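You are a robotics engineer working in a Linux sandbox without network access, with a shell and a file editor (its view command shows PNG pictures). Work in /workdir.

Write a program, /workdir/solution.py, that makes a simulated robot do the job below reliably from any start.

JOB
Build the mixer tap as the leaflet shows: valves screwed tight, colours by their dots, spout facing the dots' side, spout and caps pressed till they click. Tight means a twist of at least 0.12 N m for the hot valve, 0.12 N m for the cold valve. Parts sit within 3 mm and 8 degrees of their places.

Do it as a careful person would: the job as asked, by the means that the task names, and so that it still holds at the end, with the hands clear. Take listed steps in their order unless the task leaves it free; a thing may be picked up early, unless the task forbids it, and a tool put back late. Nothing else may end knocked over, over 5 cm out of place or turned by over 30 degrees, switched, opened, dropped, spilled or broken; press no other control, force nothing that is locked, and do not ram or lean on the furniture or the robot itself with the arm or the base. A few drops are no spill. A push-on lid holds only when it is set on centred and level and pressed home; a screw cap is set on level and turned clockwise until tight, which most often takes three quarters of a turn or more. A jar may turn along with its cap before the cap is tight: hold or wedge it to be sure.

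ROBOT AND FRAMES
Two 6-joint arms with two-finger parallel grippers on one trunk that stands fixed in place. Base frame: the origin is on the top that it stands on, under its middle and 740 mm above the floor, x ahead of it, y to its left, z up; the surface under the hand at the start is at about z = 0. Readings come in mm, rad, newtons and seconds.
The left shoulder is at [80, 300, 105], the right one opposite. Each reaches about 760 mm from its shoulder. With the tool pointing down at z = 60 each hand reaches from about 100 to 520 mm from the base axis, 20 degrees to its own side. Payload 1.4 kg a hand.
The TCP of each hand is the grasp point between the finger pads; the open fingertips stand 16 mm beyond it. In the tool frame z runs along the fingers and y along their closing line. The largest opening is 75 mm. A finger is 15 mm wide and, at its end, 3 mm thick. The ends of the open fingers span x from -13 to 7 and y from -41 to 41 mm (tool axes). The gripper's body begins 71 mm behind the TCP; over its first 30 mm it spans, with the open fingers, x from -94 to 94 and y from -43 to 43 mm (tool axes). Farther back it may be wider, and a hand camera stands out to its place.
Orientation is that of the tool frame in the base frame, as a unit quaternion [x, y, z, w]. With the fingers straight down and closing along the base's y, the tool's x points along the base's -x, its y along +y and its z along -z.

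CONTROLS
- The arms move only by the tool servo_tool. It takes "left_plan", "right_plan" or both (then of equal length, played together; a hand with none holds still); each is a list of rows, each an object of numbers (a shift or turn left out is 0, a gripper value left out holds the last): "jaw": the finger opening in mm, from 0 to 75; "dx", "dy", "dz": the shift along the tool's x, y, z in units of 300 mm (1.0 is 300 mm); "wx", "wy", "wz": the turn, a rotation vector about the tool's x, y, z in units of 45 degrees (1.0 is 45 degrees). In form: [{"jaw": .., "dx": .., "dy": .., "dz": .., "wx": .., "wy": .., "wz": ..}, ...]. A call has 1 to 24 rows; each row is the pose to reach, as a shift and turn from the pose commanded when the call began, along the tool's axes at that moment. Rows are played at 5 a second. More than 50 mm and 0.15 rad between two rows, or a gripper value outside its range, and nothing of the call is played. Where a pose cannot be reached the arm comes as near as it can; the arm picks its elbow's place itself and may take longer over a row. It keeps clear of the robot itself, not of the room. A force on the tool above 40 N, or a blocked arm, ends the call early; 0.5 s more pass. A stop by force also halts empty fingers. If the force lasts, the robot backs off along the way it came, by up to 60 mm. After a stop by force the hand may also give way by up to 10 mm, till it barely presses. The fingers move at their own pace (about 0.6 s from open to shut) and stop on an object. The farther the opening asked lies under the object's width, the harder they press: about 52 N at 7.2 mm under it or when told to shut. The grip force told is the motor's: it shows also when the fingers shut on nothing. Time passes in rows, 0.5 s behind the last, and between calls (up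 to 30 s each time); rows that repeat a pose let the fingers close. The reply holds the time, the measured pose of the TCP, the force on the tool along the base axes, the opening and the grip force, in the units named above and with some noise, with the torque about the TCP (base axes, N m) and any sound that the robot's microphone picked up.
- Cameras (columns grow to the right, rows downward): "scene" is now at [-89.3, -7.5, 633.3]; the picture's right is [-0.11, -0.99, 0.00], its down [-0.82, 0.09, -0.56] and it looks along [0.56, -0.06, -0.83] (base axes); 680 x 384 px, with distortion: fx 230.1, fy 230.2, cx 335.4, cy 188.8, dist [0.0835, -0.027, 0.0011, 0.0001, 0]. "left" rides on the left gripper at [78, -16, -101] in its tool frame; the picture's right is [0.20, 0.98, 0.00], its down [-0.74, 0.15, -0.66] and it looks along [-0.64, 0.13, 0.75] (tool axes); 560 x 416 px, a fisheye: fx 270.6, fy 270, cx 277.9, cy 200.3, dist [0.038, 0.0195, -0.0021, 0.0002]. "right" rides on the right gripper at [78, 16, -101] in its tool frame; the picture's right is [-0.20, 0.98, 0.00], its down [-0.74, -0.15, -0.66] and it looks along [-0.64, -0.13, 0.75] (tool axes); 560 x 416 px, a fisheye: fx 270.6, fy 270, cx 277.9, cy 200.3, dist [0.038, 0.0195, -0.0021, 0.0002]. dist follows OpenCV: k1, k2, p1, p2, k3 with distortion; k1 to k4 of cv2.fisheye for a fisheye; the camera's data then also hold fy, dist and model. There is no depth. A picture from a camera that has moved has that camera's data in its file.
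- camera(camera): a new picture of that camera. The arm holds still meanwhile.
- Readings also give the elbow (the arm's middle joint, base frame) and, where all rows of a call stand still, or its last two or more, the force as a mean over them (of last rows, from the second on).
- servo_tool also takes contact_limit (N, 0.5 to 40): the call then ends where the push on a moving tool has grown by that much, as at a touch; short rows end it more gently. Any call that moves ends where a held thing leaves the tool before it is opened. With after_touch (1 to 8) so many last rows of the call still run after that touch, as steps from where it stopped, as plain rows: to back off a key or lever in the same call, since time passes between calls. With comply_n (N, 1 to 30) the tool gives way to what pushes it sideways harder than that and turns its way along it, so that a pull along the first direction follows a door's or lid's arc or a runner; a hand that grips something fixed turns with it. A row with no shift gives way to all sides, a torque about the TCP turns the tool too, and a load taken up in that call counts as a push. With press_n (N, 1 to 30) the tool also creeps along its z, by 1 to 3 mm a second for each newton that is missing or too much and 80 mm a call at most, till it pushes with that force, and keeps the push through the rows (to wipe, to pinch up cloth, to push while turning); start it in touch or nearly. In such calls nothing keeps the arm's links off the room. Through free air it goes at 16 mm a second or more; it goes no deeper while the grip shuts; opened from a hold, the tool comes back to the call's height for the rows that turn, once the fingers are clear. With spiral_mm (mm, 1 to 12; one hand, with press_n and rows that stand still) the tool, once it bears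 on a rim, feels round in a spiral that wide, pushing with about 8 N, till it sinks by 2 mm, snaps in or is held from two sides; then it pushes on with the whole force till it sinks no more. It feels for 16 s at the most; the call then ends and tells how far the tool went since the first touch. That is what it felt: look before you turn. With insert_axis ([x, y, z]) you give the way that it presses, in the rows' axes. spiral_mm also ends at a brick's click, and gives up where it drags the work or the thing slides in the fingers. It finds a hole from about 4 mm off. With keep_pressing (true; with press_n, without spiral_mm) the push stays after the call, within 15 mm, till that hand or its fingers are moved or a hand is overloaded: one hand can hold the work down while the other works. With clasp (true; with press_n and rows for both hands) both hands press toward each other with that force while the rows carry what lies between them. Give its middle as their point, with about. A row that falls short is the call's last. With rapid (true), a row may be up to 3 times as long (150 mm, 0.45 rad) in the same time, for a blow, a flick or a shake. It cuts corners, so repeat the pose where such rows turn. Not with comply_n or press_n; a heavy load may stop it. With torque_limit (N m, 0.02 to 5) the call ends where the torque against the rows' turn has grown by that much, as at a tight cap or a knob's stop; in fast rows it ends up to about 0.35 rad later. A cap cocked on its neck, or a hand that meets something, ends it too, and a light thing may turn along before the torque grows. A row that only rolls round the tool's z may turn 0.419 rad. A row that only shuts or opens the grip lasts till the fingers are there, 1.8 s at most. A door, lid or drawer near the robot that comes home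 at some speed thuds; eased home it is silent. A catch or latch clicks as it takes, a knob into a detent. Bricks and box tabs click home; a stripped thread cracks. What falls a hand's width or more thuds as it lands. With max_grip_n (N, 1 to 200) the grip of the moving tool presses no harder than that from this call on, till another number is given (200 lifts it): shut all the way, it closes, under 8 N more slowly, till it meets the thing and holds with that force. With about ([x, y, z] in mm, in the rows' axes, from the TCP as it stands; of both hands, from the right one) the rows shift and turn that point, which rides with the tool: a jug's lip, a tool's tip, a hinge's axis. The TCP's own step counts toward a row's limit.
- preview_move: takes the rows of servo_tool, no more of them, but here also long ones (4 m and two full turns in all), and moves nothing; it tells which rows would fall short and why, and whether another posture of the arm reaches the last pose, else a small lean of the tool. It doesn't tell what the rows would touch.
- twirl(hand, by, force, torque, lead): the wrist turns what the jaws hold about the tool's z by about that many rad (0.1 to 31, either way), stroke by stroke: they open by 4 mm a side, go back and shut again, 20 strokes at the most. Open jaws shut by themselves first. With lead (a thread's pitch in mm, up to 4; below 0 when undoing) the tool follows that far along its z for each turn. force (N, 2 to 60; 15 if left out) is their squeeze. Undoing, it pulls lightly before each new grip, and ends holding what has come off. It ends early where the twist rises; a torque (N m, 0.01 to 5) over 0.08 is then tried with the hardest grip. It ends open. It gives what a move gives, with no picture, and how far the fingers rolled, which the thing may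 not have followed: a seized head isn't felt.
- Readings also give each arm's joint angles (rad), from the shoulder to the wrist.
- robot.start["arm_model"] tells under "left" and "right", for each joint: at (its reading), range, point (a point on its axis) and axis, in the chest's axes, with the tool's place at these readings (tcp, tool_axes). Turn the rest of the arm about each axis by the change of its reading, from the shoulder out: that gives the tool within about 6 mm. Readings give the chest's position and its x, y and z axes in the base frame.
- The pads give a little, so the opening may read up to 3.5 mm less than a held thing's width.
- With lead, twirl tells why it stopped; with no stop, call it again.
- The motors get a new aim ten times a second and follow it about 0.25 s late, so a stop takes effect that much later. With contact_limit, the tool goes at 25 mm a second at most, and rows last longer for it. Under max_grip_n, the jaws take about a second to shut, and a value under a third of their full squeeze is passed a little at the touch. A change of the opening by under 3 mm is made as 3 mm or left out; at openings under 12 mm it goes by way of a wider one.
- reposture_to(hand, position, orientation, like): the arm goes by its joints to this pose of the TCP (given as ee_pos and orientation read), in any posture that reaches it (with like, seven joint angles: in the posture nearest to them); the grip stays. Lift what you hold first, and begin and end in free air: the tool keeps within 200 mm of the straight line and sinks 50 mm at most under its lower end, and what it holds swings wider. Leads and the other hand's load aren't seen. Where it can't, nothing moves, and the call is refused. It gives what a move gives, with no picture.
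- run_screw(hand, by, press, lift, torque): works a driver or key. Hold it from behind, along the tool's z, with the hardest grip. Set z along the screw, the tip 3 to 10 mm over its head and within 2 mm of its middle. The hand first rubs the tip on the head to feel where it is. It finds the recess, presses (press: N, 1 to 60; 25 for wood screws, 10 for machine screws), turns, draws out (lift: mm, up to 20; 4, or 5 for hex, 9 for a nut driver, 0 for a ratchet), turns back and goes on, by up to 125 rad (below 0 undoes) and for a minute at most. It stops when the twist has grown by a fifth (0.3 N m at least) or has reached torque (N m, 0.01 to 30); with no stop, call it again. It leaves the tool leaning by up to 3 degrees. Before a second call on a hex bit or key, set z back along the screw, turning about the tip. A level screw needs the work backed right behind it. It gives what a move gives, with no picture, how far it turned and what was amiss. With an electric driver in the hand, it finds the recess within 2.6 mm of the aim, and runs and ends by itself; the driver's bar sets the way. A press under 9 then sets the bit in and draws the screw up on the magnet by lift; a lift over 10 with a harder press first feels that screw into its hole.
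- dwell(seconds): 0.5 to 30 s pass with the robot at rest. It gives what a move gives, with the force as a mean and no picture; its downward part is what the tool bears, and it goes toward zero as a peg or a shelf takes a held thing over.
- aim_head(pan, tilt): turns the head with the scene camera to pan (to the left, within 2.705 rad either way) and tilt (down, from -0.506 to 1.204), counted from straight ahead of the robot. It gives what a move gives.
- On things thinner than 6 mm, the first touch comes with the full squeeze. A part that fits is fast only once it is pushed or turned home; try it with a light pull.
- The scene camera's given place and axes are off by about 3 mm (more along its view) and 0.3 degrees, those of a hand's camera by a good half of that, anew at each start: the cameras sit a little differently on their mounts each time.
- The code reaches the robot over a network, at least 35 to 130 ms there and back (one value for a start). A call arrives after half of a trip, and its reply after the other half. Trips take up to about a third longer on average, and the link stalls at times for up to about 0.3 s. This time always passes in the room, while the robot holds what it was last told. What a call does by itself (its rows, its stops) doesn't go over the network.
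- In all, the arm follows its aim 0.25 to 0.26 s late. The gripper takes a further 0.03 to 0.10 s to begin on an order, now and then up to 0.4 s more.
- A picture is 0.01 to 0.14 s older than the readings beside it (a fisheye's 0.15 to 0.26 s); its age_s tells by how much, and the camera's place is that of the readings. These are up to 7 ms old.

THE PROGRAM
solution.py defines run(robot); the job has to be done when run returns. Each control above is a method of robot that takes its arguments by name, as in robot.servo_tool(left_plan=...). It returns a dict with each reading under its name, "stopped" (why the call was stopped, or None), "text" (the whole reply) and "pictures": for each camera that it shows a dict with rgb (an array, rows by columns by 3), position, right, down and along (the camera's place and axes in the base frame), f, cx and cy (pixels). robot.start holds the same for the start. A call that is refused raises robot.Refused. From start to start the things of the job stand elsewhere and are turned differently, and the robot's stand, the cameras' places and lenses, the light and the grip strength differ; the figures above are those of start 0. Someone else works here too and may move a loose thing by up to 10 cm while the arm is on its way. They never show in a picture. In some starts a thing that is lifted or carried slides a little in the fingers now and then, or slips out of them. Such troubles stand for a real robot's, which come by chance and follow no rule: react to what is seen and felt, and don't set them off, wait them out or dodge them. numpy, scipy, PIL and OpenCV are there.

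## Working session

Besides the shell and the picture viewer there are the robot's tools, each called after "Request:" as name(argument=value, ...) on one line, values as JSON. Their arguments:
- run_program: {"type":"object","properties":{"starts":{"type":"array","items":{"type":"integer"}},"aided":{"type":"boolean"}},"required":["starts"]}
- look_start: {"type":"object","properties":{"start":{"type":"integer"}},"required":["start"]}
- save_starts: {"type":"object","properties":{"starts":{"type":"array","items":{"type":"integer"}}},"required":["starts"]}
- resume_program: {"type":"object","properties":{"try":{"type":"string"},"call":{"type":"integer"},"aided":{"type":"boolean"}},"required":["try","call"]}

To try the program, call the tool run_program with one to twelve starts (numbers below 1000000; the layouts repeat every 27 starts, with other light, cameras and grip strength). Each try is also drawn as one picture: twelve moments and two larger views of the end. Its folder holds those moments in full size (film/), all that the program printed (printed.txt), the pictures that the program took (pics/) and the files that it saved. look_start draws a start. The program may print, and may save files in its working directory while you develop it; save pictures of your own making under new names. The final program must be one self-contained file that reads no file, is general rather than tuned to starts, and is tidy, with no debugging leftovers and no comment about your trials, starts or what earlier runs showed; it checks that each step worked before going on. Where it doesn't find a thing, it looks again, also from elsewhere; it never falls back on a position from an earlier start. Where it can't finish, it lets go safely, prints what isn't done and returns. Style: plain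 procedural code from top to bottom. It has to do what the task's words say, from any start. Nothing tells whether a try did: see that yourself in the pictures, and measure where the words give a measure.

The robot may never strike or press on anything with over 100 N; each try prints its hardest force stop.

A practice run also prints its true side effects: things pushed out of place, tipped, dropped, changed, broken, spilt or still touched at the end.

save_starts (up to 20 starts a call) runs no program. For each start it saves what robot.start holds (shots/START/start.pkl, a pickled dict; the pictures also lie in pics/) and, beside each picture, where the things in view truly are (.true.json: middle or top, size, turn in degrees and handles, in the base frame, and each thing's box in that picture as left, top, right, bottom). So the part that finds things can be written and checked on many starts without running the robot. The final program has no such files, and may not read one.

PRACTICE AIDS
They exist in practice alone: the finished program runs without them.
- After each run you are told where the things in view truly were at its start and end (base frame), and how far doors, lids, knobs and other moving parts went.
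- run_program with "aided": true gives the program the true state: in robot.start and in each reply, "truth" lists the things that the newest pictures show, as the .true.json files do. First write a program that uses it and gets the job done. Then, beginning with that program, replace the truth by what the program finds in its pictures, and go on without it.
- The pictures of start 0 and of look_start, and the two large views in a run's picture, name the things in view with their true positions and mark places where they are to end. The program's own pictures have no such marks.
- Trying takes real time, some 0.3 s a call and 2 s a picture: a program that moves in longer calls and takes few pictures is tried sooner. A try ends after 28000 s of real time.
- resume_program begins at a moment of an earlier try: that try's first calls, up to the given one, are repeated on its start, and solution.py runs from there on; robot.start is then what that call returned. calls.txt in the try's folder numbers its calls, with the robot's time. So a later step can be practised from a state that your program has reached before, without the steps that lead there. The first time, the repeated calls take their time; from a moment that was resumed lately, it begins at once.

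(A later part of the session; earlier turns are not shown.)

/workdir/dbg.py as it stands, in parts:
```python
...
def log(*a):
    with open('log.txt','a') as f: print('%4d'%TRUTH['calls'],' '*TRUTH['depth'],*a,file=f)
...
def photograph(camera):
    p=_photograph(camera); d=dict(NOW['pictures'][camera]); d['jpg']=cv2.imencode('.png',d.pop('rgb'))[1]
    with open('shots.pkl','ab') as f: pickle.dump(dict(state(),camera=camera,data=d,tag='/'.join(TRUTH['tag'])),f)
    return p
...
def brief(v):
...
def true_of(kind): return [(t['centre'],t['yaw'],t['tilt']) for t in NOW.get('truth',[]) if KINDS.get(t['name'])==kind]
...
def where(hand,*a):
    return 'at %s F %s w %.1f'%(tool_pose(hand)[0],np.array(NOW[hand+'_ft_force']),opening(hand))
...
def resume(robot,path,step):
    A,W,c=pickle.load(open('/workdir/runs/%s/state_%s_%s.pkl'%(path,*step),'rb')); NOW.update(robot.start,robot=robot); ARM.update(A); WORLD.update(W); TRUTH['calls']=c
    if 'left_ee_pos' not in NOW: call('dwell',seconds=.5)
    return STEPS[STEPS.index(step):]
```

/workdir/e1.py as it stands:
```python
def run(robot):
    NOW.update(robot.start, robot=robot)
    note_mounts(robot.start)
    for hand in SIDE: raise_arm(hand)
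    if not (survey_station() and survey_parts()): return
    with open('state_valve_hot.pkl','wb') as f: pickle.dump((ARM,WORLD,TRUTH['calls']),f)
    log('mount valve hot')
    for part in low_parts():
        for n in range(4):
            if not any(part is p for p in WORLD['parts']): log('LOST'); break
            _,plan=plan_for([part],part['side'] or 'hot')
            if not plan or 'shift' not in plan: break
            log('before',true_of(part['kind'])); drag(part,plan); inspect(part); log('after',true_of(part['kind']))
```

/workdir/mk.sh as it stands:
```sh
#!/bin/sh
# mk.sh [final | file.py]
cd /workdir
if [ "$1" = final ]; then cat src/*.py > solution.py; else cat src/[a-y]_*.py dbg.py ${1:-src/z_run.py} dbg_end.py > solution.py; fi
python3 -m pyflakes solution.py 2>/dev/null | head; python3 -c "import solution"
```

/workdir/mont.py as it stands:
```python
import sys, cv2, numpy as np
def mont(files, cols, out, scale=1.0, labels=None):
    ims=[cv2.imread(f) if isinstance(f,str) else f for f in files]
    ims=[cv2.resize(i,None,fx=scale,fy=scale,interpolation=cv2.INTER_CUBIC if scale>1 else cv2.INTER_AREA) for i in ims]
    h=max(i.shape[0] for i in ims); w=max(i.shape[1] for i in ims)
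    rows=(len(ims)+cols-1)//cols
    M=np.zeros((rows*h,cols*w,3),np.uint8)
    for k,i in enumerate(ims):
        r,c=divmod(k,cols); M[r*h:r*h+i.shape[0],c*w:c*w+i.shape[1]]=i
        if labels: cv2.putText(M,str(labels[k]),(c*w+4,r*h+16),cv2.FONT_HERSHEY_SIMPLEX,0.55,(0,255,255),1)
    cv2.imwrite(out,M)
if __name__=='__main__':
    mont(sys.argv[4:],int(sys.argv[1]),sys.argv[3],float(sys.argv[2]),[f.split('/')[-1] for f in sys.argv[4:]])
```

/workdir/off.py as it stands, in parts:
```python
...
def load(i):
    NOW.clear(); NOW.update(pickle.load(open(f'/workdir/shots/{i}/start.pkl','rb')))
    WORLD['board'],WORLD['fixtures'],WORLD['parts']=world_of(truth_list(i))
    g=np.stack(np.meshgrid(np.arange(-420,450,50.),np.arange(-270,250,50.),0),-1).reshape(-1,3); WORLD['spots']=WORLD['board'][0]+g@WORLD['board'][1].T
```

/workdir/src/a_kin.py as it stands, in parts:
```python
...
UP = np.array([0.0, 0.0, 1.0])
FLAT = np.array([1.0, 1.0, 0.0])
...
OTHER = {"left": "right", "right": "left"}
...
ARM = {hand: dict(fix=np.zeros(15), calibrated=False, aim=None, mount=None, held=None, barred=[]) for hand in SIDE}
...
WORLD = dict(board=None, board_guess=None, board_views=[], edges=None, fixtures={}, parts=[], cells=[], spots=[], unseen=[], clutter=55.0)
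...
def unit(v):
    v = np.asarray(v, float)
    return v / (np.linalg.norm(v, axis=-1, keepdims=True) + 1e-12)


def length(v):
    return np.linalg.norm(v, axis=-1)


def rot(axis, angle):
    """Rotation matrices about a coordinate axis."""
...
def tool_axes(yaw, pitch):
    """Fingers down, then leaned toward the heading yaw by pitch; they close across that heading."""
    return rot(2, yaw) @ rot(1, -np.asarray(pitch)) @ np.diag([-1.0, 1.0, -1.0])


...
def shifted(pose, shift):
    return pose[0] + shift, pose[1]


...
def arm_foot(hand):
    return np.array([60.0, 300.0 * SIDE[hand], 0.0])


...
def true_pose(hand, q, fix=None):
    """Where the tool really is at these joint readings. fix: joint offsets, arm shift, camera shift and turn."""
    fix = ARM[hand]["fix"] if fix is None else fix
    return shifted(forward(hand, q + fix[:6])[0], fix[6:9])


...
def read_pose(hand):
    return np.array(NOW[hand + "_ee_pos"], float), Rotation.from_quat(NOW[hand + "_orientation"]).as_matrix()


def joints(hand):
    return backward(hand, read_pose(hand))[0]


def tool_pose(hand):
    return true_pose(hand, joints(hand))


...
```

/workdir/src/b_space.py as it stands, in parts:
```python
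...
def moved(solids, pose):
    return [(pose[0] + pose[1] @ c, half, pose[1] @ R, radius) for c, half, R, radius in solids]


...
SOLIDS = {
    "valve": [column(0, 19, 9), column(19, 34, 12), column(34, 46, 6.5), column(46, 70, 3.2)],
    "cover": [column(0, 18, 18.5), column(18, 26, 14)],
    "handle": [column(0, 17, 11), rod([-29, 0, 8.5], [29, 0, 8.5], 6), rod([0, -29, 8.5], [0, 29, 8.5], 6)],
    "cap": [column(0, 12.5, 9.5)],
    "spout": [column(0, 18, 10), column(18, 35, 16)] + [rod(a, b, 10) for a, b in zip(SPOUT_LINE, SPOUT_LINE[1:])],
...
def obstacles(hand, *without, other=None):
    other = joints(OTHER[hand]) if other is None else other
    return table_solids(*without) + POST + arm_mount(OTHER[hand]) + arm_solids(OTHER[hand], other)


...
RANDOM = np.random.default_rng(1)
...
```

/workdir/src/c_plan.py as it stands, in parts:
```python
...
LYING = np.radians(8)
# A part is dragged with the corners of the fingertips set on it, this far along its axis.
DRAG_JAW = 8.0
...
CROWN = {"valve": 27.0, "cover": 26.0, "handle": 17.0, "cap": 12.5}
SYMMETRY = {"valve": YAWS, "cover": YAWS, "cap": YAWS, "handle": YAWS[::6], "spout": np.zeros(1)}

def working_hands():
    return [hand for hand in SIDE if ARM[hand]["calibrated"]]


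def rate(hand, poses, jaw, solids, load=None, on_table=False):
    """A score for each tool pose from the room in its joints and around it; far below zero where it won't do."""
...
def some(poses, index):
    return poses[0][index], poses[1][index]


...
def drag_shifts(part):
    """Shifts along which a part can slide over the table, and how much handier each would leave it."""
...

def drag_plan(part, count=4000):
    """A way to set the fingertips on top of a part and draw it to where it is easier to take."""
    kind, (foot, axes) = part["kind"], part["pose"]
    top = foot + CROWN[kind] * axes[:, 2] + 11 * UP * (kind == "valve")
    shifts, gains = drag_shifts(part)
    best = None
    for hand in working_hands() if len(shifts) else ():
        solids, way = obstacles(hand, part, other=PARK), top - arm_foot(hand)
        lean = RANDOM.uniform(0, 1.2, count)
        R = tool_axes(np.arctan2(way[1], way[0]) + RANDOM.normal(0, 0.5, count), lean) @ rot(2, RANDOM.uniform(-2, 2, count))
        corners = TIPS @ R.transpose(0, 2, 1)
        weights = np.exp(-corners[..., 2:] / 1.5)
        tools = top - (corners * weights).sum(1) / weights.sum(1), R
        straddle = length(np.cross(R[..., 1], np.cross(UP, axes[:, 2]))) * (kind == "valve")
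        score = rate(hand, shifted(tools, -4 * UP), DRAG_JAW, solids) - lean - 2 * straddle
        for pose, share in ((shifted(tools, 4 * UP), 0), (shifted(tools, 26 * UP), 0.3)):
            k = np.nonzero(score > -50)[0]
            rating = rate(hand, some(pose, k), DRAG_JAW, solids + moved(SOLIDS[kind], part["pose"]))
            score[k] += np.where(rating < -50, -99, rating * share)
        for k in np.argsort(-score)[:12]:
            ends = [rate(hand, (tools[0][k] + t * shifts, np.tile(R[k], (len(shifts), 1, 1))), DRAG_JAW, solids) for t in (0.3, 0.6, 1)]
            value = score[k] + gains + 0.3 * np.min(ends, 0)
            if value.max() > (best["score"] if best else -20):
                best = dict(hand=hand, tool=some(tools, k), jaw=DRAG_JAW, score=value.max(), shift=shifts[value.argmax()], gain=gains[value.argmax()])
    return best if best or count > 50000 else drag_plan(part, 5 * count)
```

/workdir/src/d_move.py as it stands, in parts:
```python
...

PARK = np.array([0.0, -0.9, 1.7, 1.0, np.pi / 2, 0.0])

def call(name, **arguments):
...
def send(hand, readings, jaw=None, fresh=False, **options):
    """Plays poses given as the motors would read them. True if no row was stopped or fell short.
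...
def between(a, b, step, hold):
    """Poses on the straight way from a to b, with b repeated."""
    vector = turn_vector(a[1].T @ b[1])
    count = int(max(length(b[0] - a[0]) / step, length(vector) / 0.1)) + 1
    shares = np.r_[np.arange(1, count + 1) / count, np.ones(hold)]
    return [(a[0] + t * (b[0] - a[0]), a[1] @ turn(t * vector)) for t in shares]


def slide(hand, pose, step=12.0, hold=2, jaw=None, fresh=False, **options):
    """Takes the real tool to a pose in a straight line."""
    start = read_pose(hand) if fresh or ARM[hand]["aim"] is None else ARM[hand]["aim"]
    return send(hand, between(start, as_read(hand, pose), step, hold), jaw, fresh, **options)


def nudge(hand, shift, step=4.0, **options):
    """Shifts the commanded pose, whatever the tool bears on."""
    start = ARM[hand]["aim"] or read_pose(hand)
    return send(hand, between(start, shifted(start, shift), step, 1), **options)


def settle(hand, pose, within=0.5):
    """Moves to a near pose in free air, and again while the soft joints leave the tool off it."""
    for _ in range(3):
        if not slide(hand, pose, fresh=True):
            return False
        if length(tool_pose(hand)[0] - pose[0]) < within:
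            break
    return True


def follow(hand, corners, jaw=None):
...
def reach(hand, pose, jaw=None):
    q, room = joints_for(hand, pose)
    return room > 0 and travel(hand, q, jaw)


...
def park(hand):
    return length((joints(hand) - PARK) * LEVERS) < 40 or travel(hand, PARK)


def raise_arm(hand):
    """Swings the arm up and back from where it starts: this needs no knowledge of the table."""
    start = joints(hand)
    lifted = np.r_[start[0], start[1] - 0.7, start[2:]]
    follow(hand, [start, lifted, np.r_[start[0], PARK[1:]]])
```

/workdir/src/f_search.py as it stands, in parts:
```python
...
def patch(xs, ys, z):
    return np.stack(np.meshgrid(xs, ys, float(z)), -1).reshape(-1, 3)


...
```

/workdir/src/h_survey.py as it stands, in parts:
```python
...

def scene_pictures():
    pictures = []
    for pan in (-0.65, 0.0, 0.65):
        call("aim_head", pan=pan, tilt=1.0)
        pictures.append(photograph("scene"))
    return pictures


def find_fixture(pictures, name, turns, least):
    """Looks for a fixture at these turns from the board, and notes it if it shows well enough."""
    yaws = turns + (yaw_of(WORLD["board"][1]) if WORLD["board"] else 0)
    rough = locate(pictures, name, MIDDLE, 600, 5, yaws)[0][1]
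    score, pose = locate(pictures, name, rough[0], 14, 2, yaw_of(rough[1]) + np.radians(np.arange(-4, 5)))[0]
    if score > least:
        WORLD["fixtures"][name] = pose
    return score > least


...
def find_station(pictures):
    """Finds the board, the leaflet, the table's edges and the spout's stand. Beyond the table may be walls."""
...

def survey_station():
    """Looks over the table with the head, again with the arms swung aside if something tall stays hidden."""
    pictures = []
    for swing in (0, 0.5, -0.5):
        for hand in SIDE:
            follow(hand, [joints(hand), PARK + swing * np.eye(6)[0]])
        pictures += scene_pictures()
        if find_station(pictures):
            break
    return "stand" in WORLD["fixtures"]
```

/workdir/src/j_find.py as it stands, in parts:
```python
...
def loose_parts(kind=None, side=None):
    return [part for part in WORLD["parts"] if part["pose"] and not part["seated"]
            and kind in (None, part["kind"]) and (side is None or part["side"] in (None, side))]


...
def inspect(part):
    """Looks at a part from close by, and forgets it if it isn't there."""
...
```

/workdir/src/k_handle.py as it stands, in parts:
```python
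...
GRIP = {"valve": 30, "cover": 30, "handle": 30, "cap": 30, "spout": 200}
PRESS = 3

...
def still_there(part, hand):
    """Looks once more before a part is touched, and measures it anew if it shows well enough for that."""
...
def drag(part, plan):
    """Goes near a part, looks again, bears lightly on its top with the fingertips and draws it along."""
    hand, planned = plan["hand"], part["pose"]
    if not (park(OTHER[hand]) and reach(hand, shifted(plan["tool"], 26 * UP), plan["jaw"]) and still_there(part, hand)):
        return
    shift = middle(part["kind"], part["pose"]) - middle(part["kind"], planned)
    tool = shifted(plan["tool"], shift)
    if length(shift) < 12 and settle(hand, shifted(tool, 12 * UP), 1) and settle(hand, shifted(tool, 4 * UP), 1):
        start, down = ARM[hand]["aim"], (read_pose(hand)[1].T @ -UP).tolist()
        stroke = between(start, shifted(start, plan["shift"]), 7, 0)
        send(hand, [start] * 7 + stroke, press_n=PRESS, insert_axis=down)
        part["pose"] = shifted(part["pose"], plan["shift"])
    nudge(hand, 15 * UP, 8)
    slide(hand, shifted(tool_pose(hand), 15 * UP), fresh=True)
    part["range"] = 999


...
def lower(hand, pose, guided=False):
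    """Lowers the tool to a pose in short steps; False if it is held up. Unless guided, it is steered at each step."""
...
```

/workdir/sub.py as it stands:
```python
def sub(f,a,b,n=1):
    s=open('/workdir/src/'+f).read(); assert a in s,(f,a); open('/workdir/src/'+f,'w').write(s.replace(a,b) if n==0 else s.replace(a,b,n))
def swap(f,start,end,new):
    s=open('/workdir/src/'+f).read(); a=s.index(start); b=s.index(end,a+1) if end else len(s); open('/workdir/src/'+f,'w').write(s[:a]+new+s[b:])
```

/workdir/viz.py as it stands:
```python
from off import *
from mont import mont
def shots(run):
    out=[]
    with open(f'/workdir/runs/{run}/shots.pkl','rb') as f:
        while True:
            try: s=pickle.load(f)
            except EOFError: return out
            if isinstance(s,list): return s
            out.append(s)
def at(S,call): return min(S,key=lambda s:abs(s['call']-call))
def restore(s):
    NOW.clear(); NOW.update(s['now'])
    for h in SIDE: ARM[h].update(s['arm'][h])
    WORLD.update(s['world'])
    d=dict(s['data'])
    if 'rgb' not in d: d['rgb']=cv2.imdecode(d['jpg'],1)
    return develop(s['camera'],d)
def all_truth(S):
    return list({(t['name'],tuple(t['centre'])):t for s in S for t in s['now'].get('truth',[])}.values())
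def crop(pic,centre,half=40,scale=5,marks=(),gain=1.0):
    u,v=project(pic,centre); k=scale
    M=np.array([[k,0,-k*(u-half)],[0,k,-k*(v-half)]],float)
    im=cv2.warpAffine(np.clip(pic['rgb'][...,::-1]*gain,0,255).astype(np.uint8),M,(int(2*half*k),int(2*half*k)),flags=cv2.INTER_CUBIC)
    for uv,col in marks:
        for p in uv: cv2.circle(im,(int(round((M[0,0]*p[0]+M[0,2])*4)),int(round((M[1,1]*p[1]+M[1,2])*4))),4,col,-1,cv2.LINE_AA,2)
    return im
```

```bash
cd /workdir && for i in 16 5 0; do echo == $i; grep -A70 "mount valve hot" runs/029_start$i/log.txt | grep -v -e look_at -e inspect | sed 's/plan_for.*->/plan/' | cut -c1-190; done
```

```text
== 16
  69  mount valve hot
  69  plan [ cover [ 454.5 -171.     0.1] t0, plan right w37 j55 s-0.3 tool [ 447.7 -167.    18.7] lean 20] 
  69  plan [ handle [ 538.1 -181.8   -0.5] t1, plan right w57 j75 s-0.2 tool [ 531.2 -181.2   18.8] lean 19] 
  69  plan [ cover [306.5 135.8  -0.2] t0, plan left w37 j55 s-0.3 tool [298.7 137.9  18.7] lean 20] 
  69  plan [hot valve [265.7 -16.   15.4] t98, plan left w24 j42 s-1.5 tool [230.6  -4.9  16.6] lean 46] 
  69  plan [ handle [198.3 -81.8  -0.2] t0, plan right w57 j75 s-0.2 tool [192.1 -78.3  18.7] lean 20] 
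  69  plan [cold valve [210.6  35.3  15.4] t98, plan right drag s1.0 g1.5 tool [182.6  45.3  38.9] lean 0 y_z 0.00 shift [-69.3 -40.    0. ]] 
  69  before [([234.0, -4.0, 11.0], 163.0, 98), ([177.0, 44.0, 11.0], 161.0, 98)]
  69  drag cold valve [210.6  35.3  15.4] t98 plan right drag s1.0 g1.5 tool [182.6  45.3  38.9] lean 0 y_z 0.00 shift [-69.3 -40.    0. ]
  71   refit pic cold valve [210.6  35.3  15.4] t98 -> True 
  77   PRESS 3 at [115.9   3.7  29.6] F [ 1.1  2.2 -0.4] w 8.1 []
  79  drag -> None 
  82  after [([234.0, -4.0, 11.0], 163.0, 98), ([176.0, 43.0, 11.0], 162.0, 98)]
  82  LOST
  82  plan [cold cap [ 87.6 -46.9   0.6] t0, plan right w19 j37 s-0.5 tool [ 97.6 -56.9  17.7] lean 38] 
  82  plan [hot cap [736.1  -8.    0.1] t0, plan right drag s0.5 g1.8 tool [724.9 -11.5  24.7] lean 62 y_z 0.89 shift [-84.9 -84.9   0. ]] 
  82  before [([730.0, -6.0, 6.0], 115.0, 0), ([89.0, -43.0, 6.0], 135.0, 0)]
  82  drag hot cap [736.1  -8.    0.1] t0 plan right drag s0.5 g1.8 tool [724.9 -11.5  24.7] lean 62 y_z 0.89 shift [-84.9 -84.9   0. ]
  86   refit pic hot cap [736.1  -8.    0.1] t0 -> True 
  93   PRESS 3 at [652.7 -82.4  11.6] F [5.6 4.3 5.5] w 8.1 []
  94   PRESS 3 at [648.3 -86.8  11.5] F [4.7 2.5 6.5] w 8.1 []
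  96  drag -> None 
  98  after [([723.0, -13.0, 6.0], 119.0, 0), ([89.0, -43.0, 6.0], 135.0, 0)]
  98  LOST
  98  cpu 33.255575528
== 5
 163  mount valve hot
 163  plan [ cover [344.6 301.6  -0. ] t0, plan left w37 j55 s-0.4 tool [340.7 308.2  18.8] lean 19] 
 163  plan [ handle [479.9  81.5  -0.2] t0, plan left w57 j75 s-0.2 tool [477.6  88.1  18.7] lean 20] 
 163  plan [ handle [134.7  68.8  -0.1] t0, plan left w57 j75 s-0.2 tool [138.1  74.9  18.7] lean 20] 
 163  plan [ cover [226.2 160.7   0.5] t0, plan left w37 j55 s-0.4 tool [218.7 160.7  18.7] lean 19] 
 163  plan [hot valve [642.8 204.1  15.2] t97, plan left w24 j33 s-3.0 tool [609.6 189.1  16.1] lean 48] 
 163  plan [hot cap [ 115.7 -180.9   -0.1] t0, plan left w19 j37 s-0.5 tool [ 128.4 -173.6   17.7] lean 38] 
 163  plan [cold valve [655.7 255.9  14.9] t97, plan left drag s0.3 g1.5 tool [673.2 262.4  36.8] lean 43 y_z -0.09 shift [ 31.8 -31.8   0. ]] 
 163  before [([596.0, 191.0, 11.0], -158.0, 98), ([683.0, 266.0, 11.0], 22.0, 98)]
 163  drag cold valve [655.7 255.9  14.9] t97 plan left drag s0.3 g1.5 tool [673.2 262.4  36.8] lean 43 y_z -0.09 shift [ 31.8 -31.8   0. ]
 166   refit pic cold valve [655.7 255.9  14.9] t97 -> True 
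 173   PRESS 3 at [707.2 230.   17.8] F [-7.8  3.2 -1.5] w 8.6 ['hardest press of base, trunk or arm so far: 73 N', 'stops so far: 1']
 175  drag -> None 
 177  after [([596.0, 191.0, 11.0], -158.0, 98), ([688.0, 254.0, 11.0], -60.0, 98)]
 177  LOST
 177  plan [cold cap [711.4 405.   -0.2] t0, plan left w19 j37 s-0.7 tool [694.5 405.   17. ] lean 44] 
 177  cpu 68.352127971
== 0
  67  mount valve hot
  67  plan [ cover [363.4 333.1  -0.1] t1, plan left w37 j55 s-0.3 tool [357.7 338.8  18.7] lean 20] 
  67  plan [ cover [270.8 277.8   0.4] t0, plan left w37 j55 s-0.4 tool [263.6 275.8  18.8] lean 19] 
  67  plan [hot valve [545.1 266.4  15. ] t98, plan left w10 j24 s-3.3 tool [492.3 239.6  18.7] lean 22 spot [503.4 287.6  15.9]] 
  67  plan [cold valve [562.2 359.6  14.9] t97, plan left w24 j33 s-3.1 tool [560.5 323.9  17.2] lean 40] 
  67  plan [cold cap [496.2 410.8   0.2] t0, plan left w19 j37 s-0.2 tool [488.  408.6  18.7] lean 19] 
  67  plan [ handle [151.1 118.5  -0.4] t0, plan left w57 j75 s-0.2 tool [157.2 122.1  18.7] lean 20] 
  67  plan [hot cap [ 144.4 -145.6   -0.2] t0, plan left w19 j37 s-0.2 tool [ 142.1 -137.3   18.7] lean 20] 
  67  plan [ handle [777.4 269.9  -0.1] t0, plan left drag s-0.7 g0.9 tool [766.7 275.   29.5] lean 64 y_z -0.83 shift [-60.  103.9   0. ]] 
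  67  before [([773.0, 263.0, 9.0], 146.0, 0), ([153.0, 114.0, 9.0], 32.0, 0)]
  67  drag  handle [777.4 269.9  -0.1] t0 plan left drag s-0.7 g0.9 tool [766.7 275.   29.5] lean 64 y_z -0.83 shift [-60.  103.9   0. ]
  71   refit pic  handle [777.4 269.9  -0.1] t0 -> True 
  74   PRESS 3 at [725.4 365.8  27.1] F [ 7.3 -1.8  5.1] w 6.5 []
  75   PRESS 3 at [722.1 371.6  27. ] F [ 6.3 -1.1  6.6] w 6.5 []
  77  drag -> None 
  79  after [([726.0, 350.0, 9.0], 149.0, 0), ([153.0, 114.0, 9.0], 32.0, 0)]
  79  plan [ handle [727.3 352.3   0.2] t1, plan left drag s0.8 g1.6 tool [722.  346.6  32.9] lean 42 y_z -0.67 shift [-103.9   60.     0. ]] 
  79  before [([726.0, 350.0, 9.0], 149.0, 0), ([153.0, 114.0, 9.0], 32.0, 0)]
  79  drag  handle [727.3 352.3   0.2] t1 plan left drag s0.8 g1.6 tool [722.  346.6  32.9] lean 42 y_z -0.67 shift [-103.9   60.     0. ]
  81   refit pic  handle [727.3 352.3   0.2] t1 -> True 
  88   PRESS 3 at [644.  404.5  29.7] F [ 4.6 -0.8  5.6] w 8.1 []
  89   PRESS 3 at [638.4 408.3  29. ] F [ 1.6 -1.3  8.9] w 8.1 []
  91  drag -> None 
  97  after [([615.0, 406.0, 9.0], 151.0, 0), ([153.0, 114.0, 9.0], 32.0, 0)]
  97  plan [ handle [615.8 409.6  -0.2] t0, plan left w57 j75 s-0.5 tool [607.7 413.9  18.4] lean 30] 
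  97  cpu 40.807234296
```

```bash
cd /workdir && head -3 runs/029_start5/log.txt; head -3 runs/028_start2/log.txt; python3 - <<'E'
from viz import *
for i in range(27):
    s=pickle.load(open(f'shots/{i}/start.pkl','rb'))
    print(i,np.round(s['left_ee_pos']),np.round(s['right_ee_pos']),end=' | ' if i%2==0 else '\n')
S=shots('029_start5'); print(S[0]['now']['right_ee_pos'])
mont(['shots/5/pics/000_scene.png','shots/2/pics/000_scene.png','shots/5/pics/000_right.png','runs/029_start5/pics/'+sorted(__import__('os').listdir('runs/029_start5/pics'))[7]],2,'v/a.png',1)
E
```

```text
   2  STOP stopped in row 17 (right hand): the arm was blocked (forearm on something outside); the commanded pose is now the measured one 
  10  survey_station  -> True 
  32   calibrate left -> [pic, pic, pic, pic, pic, pic] (True, array([-0.3,  0. , -0.2,  2.2, -2.5, -0.8]))
   2  STOP stopped in row 17 (right hand): the arm was blocked (forearm on something outside); the commanded pose is now the measured one 
  10  survey_station  -> True 
  30   calibrate left -> [pic, pic, pic, pic, pic, pic] (True, array([ 0. , -0.2, -0.2, -0.4, -1.3,  1.8]))
0 [398. 298. 132.] [ 398. -298.  131.] | 1 [399. 298. 131.] [ 306. -298.  131.]
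2 [398. 298. 135.] [ 388. -220.  131.] | 3 [158. 540. 132.] [ 388. -219.  131.]
4 [398. 298. 134.] [ 389. -219.  131.] | 5 [400. 298. 124.] [ 389. -219.  131.]
6 [399. 298. 130.] [ 306. -298.  130.] | 7 [227. 610. 103.] [ 398. -299.  131.]
8 [305. 298. 146.] [ 397. -298.  131.] | 9 [397. 298. 131.] [ 306. -298.  131.]
10 [399. 298. 120.] [ 305. -299.  180.] | 11 [397. 297. 132.] [ 389. -219.  131.]
12 [308. 298. 133.] [ 163. -538.  132.] | 13 [399. 298. 132.] [ 398. -298.  131.]
14 [398. 297. 136.] [ 306. -298.  131.] | 15 [400. 298. 111.] [ 294. -376.  131.]
16 [388. 220. 140.] [ 399. -298.  131.] | 17 [398. 297. 136.] [ 292. -377.  131.]
18 [399. 298. 124.] [ 398. -298.  131.] | 19 [399. 298. 120.] [ 399. -298.  131.]
20 [398. 298. 135.] [ 397. -298.  131.] | 21 [399. 298. 129.] [ 239. -463.  130.]
22 [225. 611. 113.] [ 307. -298.  130.] | 23 [398. 297. 132.] [ 397. -298.  131.]
24 [158. 540. 133.] [ 300. -242.  131.] | 25 [399. 298. 125.] [ 307. -298.  130.]
26 [399. 298. 123.] [ 307. -300.  180.] | [229.6, -298.8, 386.9]
```

View /workdir/v/a.png

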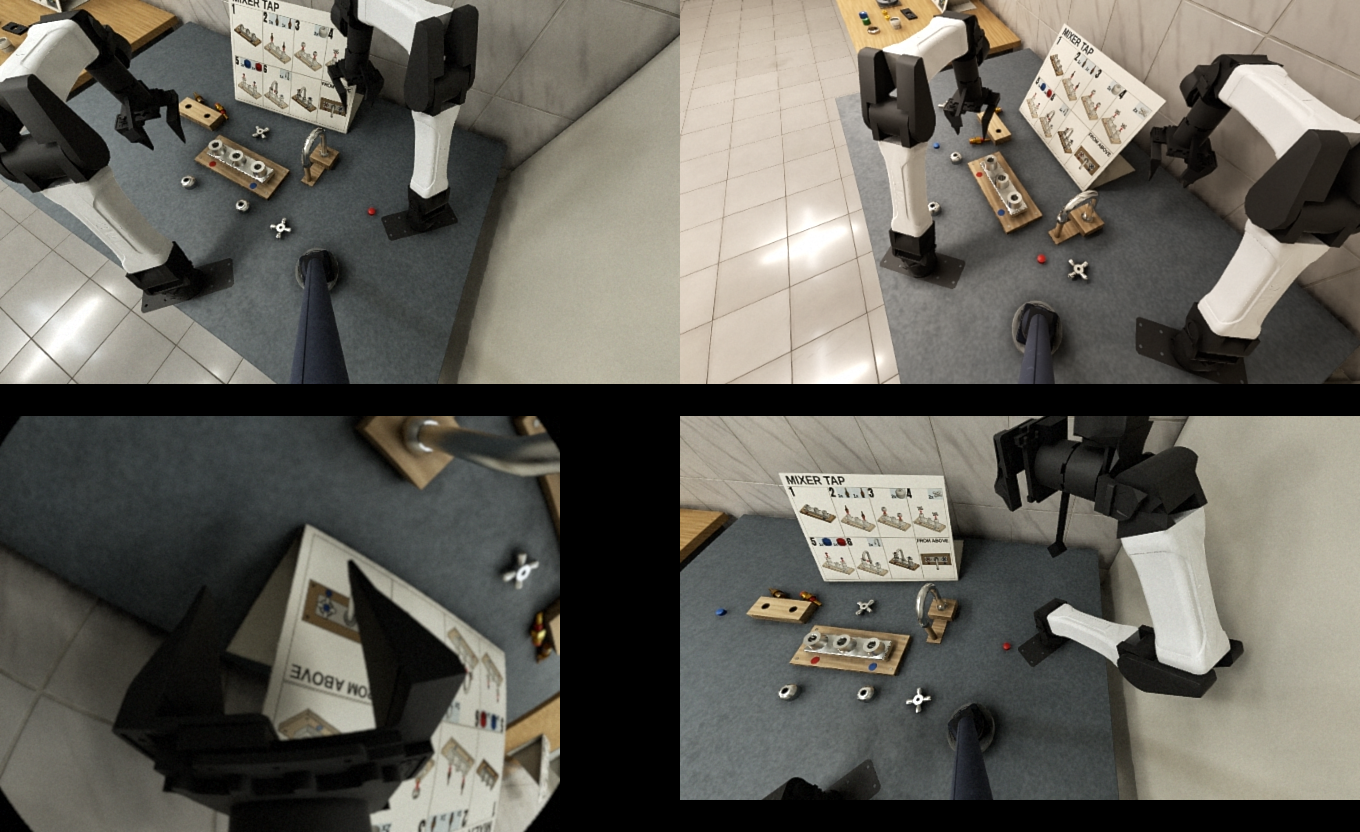

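View /workdir/runs/029_start5/film.png

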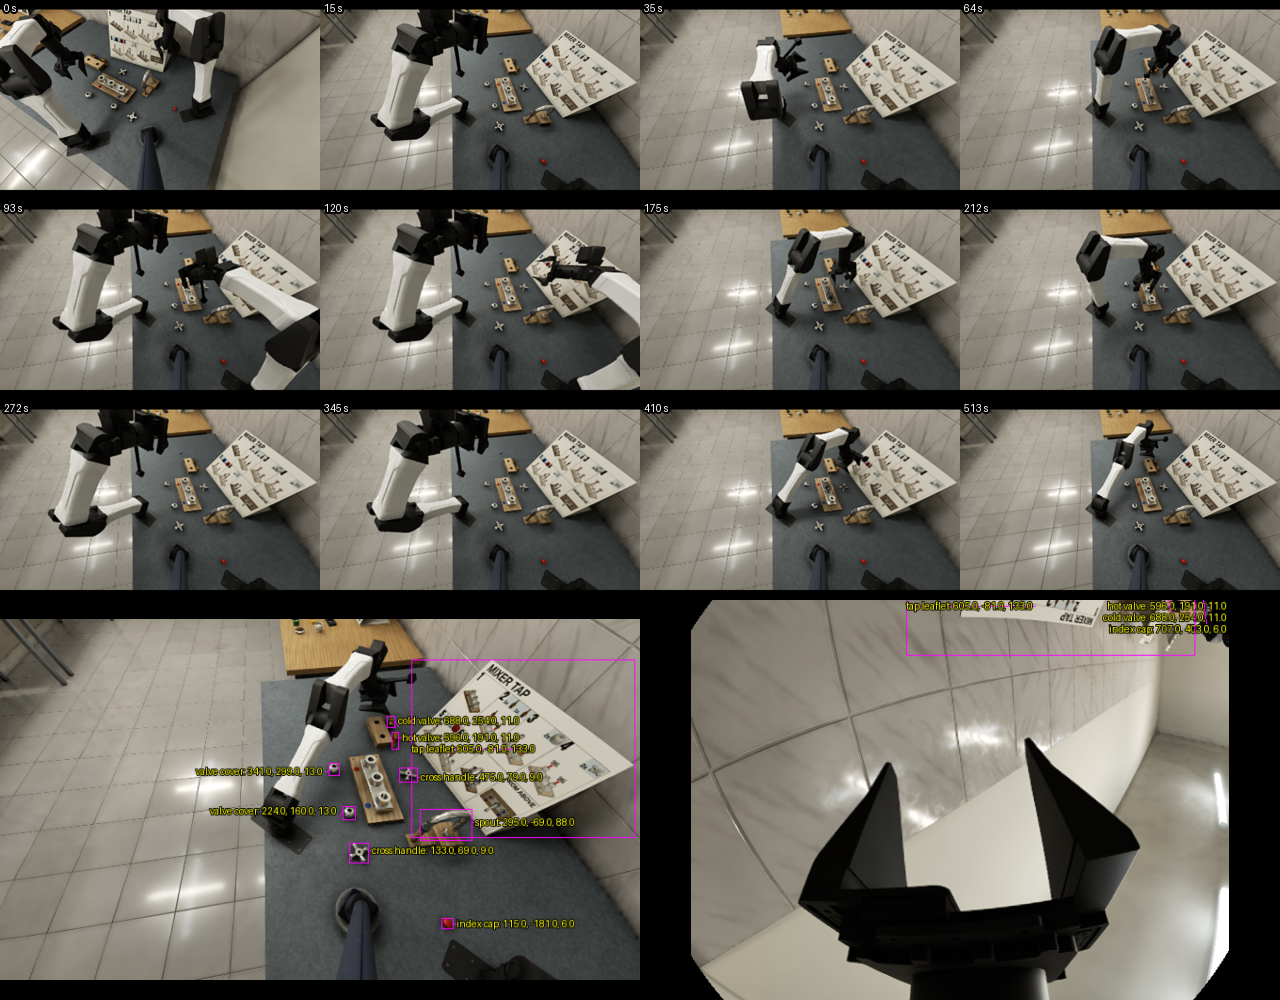

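```bash
cd /workdir; python3 - <<'E'
from sub import *
sub('d_move.py','PARK = np.array([0.0, -0.9, 1.7, 1.0, np.pi / 2, 0.0])','PARK = np.array([0.0, -0.2, 0.8, 0.0, np.pi / 2, 0.0])')
swap('d_move.py','def raise_arm',None,'''def raise_arm(hand):
    """Stands the arm upright over its foot. It keeps within the room it takes up at the start, so this needs no map."""
    start = joints(hand)
    lifted = np.r_[start[0], PARK[1:3], start[3:]]
    follow(hand, [start, lifted, np.r_[start[0], PARK[1:]], PARK])


''')
swap('h_survey.py','def survey_station',None,'''def survey_station():
    """Looks over the table with the head, and again from other angles if something stays unfound."""
    pictures = []
    for pans, tilt in (((-0.65, 0.0, 0.65), 1.0), ((-1.0, -0.3, 0.3, 1.0), 0.8), ((-0.5, 0.5), 1.2)):
        for pan in pans:
            call("aim_head", pan=pan, tilt=tilt)
            pictures.append(photograph("scene"))
        if find_station(pictures):
            break
    return "stand" in WORLD["fixtures"]


''')
swap('h_survey.py','def scene_pictures','def find_fixture','')
E
cat > e2.py <<'E'
def run(robot):
    resume(robot,'029_start16',('valve','hot'))
    hand='right'; part=[p for p in loose_parts('cap','hot')][0]
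    for trial,(press,back) in enumerate(((3,0),(6,0),(3,4),(2,7))):
        inspect(part); part=[p for p in loose_parts('cap','hot')][0]
        plan=drag_plan(part); log(brief(plan)); hand=plan['hand']; planned=part['pose']
        park(OTHER[hand]); reach(hand,shifted(plan['tool'],26*UP),8); still_there(part,hand); log('est',part['pose'][0],true_of('cap'))
        tool=shifted(plan['tool'],part['pose'][0]-planned[0]-back*unit(plan['shift']))
        settle(hand,shifted(tool,12*UP),1); settle(hand,shifted(tool,4*UP),1); log('tool',tool[0],where(hand))
        down=(read_pose(hand)[1].T@-UP).tolist()
        send(hand,[ARM[hand]['aim']]*8,press_n=press,insert_axis=down); photograph(hand); log(true_of('cap'))
        for k in range(3):
            a=ARM[hand]['aim']; send(hand,between(a,shifted(a,8*unit(plan['shift'])),3,0),press_n=press,insert_axis=down); photograph(hand); log(true_of('cap'))
        nudge(hand,15*UP,8); slide(hand,shifted(tool_pose(hand),15*UP),fresh=True)
E
./mk.sh e2.py
```

```text
(no output)
```

Request:
resume_program(try="029_start16", call=69, aided=true)

```text
start 16: the program ran to its end; ended at 295 s after 72 calls; force stops 0; side effects: none; picture: runs/030_start16/film.png
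truly, at the start (base frame, mm): valve cover middle [304.0, 135.0, 13.0], turned 114.0 degrees; cross handle middle [195.0, -82.0, 9.0], turned 60.0 degrees; valve cover middle [452.0, -170.0, 13.0], turned -93.0 degrees; cross handle middle [537.0, -182.0, 9.0], turned 174.0 degrees; hot valve middle [234.0, -4.0, 11.0], turned 163.0 degrees; index cap middle [730.0, -6.0, 6.0], turned 115.0 degrees; cold valve middle [177.0, 44.0, 11.0], turned 161.0 degrees; index cap middle [89.0, -43.0, 6.0], turned 135.0 degrees; spout middle [640.0, 107.0, 88.0], turned 0.0 degrees; tap leaflet middle [487.0, 354.0, 133.0], turned 1.0 degrees
truly, at the end (base frame, mm): valve cover middle [304.0, 135.0, 13.0], turned 114.0 degrees; cross handle middle [195.0, -82.0, 9.0], turned 60.0 degrees; valve cover middle [452.0, -170.0, 13.0], turned -93.0 degrees; cross handle middle [537.0, -182.0, 9.0], turned 174.0 degrees; hot valve middle [234.0, -4.0, 11.0], turned 163.0 degrees; index cap middle [669.0, -48.0, 6.0], turned 114.0 degrees; cold valve middle [177.0, 44.0, 11.0], turned 161.0 degrees; index cap middle [89.0, -43.0, 6.0], turned 135.0 degrees; spout middle [640.0, 107.0, 88.0], turned 0.0 degrees; tap leaflet middle [487.0, 354.0, 133.0], turned 1.0 degrees
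```

```bash
cd /workdir && grep -v -e look_at -e inspect -e refit runs/030_start16/log.txt | sed 's/, (\[89.0.*//' | cut -c1-150; cat > t1.py <<'E'
from viz import *
S=shots('030_start16'); ims=[];lab=[]
for s in S:
    if 'inspect' in s['tag']: continue
    p=restore(s); tool=true_pose(s['camera'],p['q'])
    ims.append(crop(p,tool[0]+tool[1]@[0,0,16],50,3)); lab.append(s['call'])
mont(ims,5,'v/a.png',1,lab)
E
python3 t1.py
```

```text
  72  plan right drag s0.5 g1.9 tool [726.2 -12.9  25.2] lean 60 y_z -0.85 shift [-103.9  -60.     0. ]
  75  est [732.9  -2.5  -0.3] [([730.0, -6.0, 6.0], 115.0, 0)
  79  tool [725.6 -10.9  25. ] at [724.8 -11.4  28.7] F [ 3.9  2.  -0.2] w 8.1
  80  PRESS 3 at [729.4  -8.8  25.7] F [-5.3 -1.9  2.7] w 7.8 []
  81  [([737.0, -3.0, 6.0], 116.0, 0)
  82  PRESS 3 at [726.2 -11.5  25.8] F [7.2 2.7 1.9] w 7.8 []
  83  [([734.0, -4.0, 6.0], 115.0, 0)
  84  PRESS 3 at [721.  -14.3  24.6] F [5.8 2.7 4. ] w 7.8 []
  85  [([729.0, -6.0, 6.0], 115.0, 0)
  86  PRESS 3 at [716.4 -17.   23.3] F [4.2 2.7 5.1] w 7.8 []
  87  [([725.0, -8.0, 6.0], 115.0, 0)
  91  plan right drag s0.7 g1.8 tool [702.7 -17.9  26.1] lean 53 y_z 0.81 shift [-84.9 -84.9   0. ]
  94  est [711.9 -17.5   0.3] [([709.0, -19.0, 6.0], 114.0, 0)
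  96  tool [702.  -18.6  26.6] at [702.4 -19.   30.4] F [0.9 1.3 1.1] w 8.7
  97  PRESS 6 at [708.9 -15.9  25. ] F [-8.9 -3.6  4.1] w 8.4 []
  98  [([716.0, -15.0, 6.0], 114.0, 0)
  99  PRESS 6 at [707.4 -18.9  24.9] F [4.  1.9 3.1] w 8.4 []
 100  [([714.0, -16.0, 6.0], 115.0, 0)
 101  PRESS 6 at [703.7 -21.6  23.9] F [4.1 2.7 5.6] w 8.1 []
 102  [([711.0, -18.0, 6.0], 116.0, 0)
 103  PRESS 6 at [699.5 -25.4  23.2] F [3.6 1.8 4.6] w 8.1 []
 104  [([707.0, -21.0, 6.0], 116.0, 0)
 108  plan right drag s0.7 g1.8 tool [698.2 -21.6  27.7] lean 48 y_z 0.74 shift [-84.9 -84.9   0. ]
 110  est [706.6 -23.   -0.1] [([704.0, -23.0, 6.0], 116.0, 0)
 112  tool [700.1 -18.1  27.7] at [699.8 -17.6  31.1] F [-1.4  0.2  0.2] w 7.4
 113  PRESS 3 at [705.6 -14.8  25.7] F [0.7 0.2 3.8] w 7.1 []
 114  [([704.0, -23.0, 8.0], 116.0, 12)
 115  PRESS 3 at [703.8 -19.1  25.8] F [5.2 1.5 4.1] w 7.1 []
 116  [([703.0, -24.0, 6.0], 116.0, 0)
 117  PRESS 3 at [700.1 -23.2  24.9] F [5.3 2.1 3.7] w 7.1 []
 118  [([699.0, -27.0, 6.0], 116.0, 0)
 119  PRESS 3 at [695.8 -27.3  24.6] F [6.4 1.9 3.7] w 7.1 []
 120  [([695.0, -30.0, 6.0], 116.0, 0)
 124  plan right drag s0.9 g1.8 tool [675.3 -35.6  28. ] lean 42 y_z 0.67 shift [-84.9 -84.9   0. ]
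 126  est [682.8 -39.2   0.3] [([679.0, -38.0, 6.0], 115.0, 0)
 131  tool [680.6 -31.4  28.5] at [679.7 -30.7  32.5] F [-2.2 -1.9  0.7] w 8.4
 132  PRESS 2 at [684.2 -28.6  27.9] F [ 0.7 -0.7  2.5] w 8.1 []
 133  [([685.0, -36.0, 6.0], 115.0, 0)
 134  PRESS 2 at [681.7 -32.6  28. ] F [5.8 2.3 2.5] w 8.1 []
 135  [([682.0, -37.0, 6.0], 115.0, 0)
 136  PRESS 2 at [679.7 -35.4  26.7] F [4.6 2.4 3.8] w 8.1 []
 137  [([681.0, -38.0, 6.0], 115.0, 0)
 138  PRESS 2 at [675.3 -41.1  27. ] F [6.7 3.4 3.1] w 8.1 []
 139  [([677.0, -44.0, 6.0], 115.0, 0)
 141  cpu 10.326492128
```

View /workdir/v/a.png

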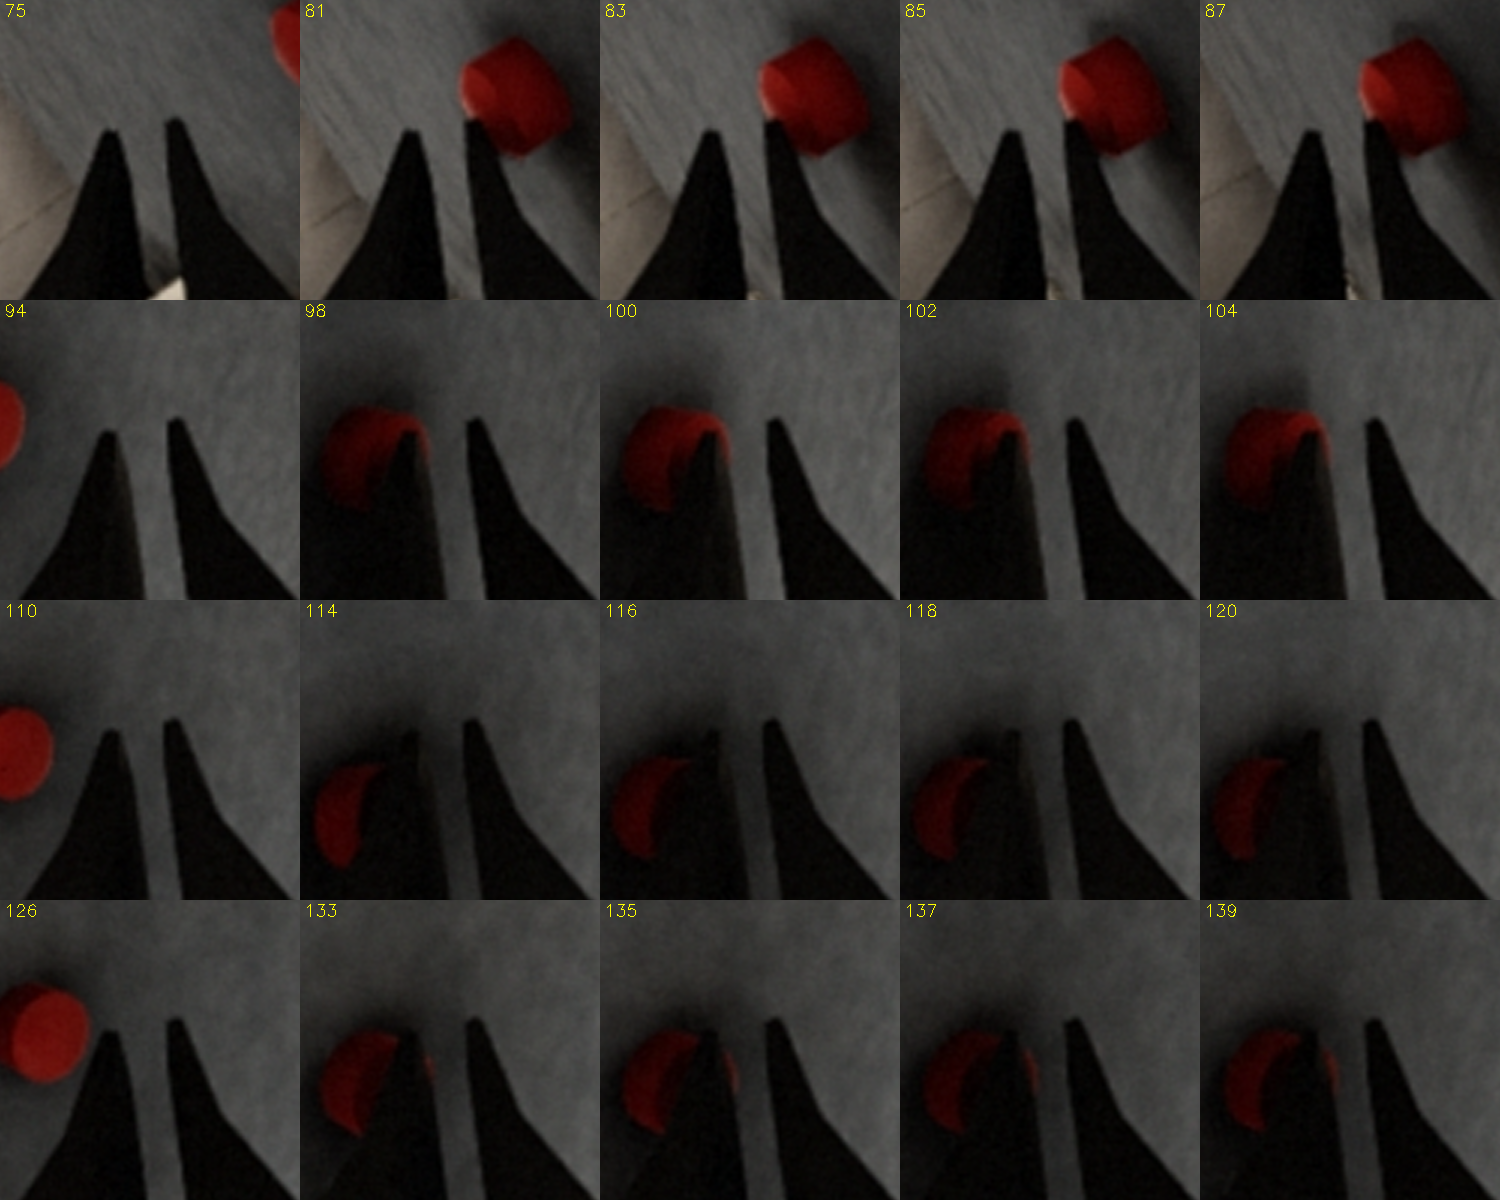

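```bash
cd /workdir; python3 - <<'E'
from sub import *
swap('c_plan.py','# A part is dragged','SYMMETRY','''# A part is dragged with the fingertips set on its top, this far along its axis.
CROWN = {"valve": 28.0, "cover": 26.0, "handle": 17.0, "cap": 12.5}
''')
swap('c_plan.py','def drag_plan',None,'''def drag_plan(part, count=4000):
    """A way to set the fingertips on top of a part and draw it to where it is easier to take. They straddle a valve."""
    kind, (foot, axes), best = part["kind"], part["pose"], None
    jaw, top = 13 * (kind == "valve"), foot + CROWN[kind] * axes[:, 2] + 10 * UP * (kind == "valve")
    tips = patch([-10, 4], [-jaw / 2 - 1.5, jaw / 2 + 1.5], 16)
    shifts, gains = drag_shifts(part)
    for hand in working_hands() if len(shifts) else ():
        solids, way = obstacles(hand, part, other=PARK), top - arm_foot(hand)
        lean = RANDOM.uniform(0, 1.2, count)
        R = tool_axes(np.arctan2(way[1], way[0]) + RANDOM.normal(0, 0.5, count), lean) @ rot(2, RANDOM.uniform(-2.3, 2.3, count))
        corners = tips @ R.transpose(0, 2, 1)
        weights = np.exp(-corners[..., 2:] / 1.5)
        tools = top - (corners * weights).sum(1) / weights.sum(1), R
        askew = length(np.cross(R[..., 1], np.cross(UP, axes[:, 2]))) * (kind == "valve")
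        score = rate(hand, shifted(tools, -2 * UP), jaw, solids) - lean - 2 * askew
        for rise, share in ((5, 0), (26, 0.3)):
            k = np.nonzero(score > -50)[0]
            rating = rate(hand, shifted(some(tools, k), rise * UP), jaw, solids + moved(SOLIDS[kind], part["pose"]))
            score[k] += np.where(rating < -50, -99, rating * share)
        for k in np.argsort(-score - RANDOM.random(count))[:min(25, (score > -50).sum())]:
            ends = [rate(hand, (tools[0][k] + t * shifts, np.tile(R[k], (len(shifts), 1, 1))), jaw, solids) for t in (0.3, 0.6, 1)]
            value = score[k] + 2 * gains + 0.3 * np.min(ends, 0)
            if value.max() > (best["score"] if best else -20):
                best = dict(hand=hand, tool=some(tools, k), jaw=jaw, score=value.max(), shift=shifts[value.argmax()], gain=gains[value.argmax()])
    return best if best and best["gain"] > 0.3 or count > 50000 else drag_plan(part, 5 * count) or best


''')
swap('k_handle.py','''    if length(shift) < 12 and''','''    nudge(hand, 15''','''    if length(shift) < 12 and settle(hand, shifted(tool, 8 * UP), 1):
        lower(hand, tool)
        going, steps = bear_down(hand, PRESS, np.zeros(3)), int(length(plan["shift"]) / 24) + 1
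        for _ in range(steps):
            going = going and tool_pose(hand)[0][2] > tool[0][2] - 9 and bear_down(hand, PRESS, plan["shift"] / steps)
        part["pose"] = shifted(part["pose"], (tool_pose(hand)[0] - tool[0]) * FLAT)
''')
sub('d_move.py','''def settle(''','''def bear_down(hand, force, shift):
    """Keeps up a downward push while the tool slowly makes this shift."""
    start = ARM[hand]["aim"] or read_pose(hand)
    rows = [shifted(start, share * shift) for share in np.arange(1, 9) / 8]
    return send(hand, rows, press_n=force, insert_axis=(read_pose(hand)[1].T @ -UP).tolist())


def settle(''')
sub('k_handle.py','PRESS = 3','PRESS = 4')
s=open('e1.py').read()
s=s.replace("""            if not any(part is p for p in WORLD['parts']): log('LOST'); break
""","""            if not any(part is p for p in WORLD['parts']):
                near=[p for p in loose_parts(part['kind'],part['side']) if length(p['pose'][0]-part['pose'][0])<130]
                if not near: log('LOST'); break
                part=near[0]
""")
open('e1.py','w').write(s)
E
OMP_NUM_THREADS=1 python3 p2.py 8 16; ./mk.sh e1.py
```

```text
8: cover r685 b(281,230) [NONE] drag(59,-103) l50 s-1.9 g0.4 [w37 -0.9]
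    valve r361 direct -2.6
16: cap r731 b(290,-8) [NONE] drag(-103,-59) l60 s2.6 g2.0 [w19 -0.5]
    valve r281 b(-263,42) [~w18 -2.8]
```

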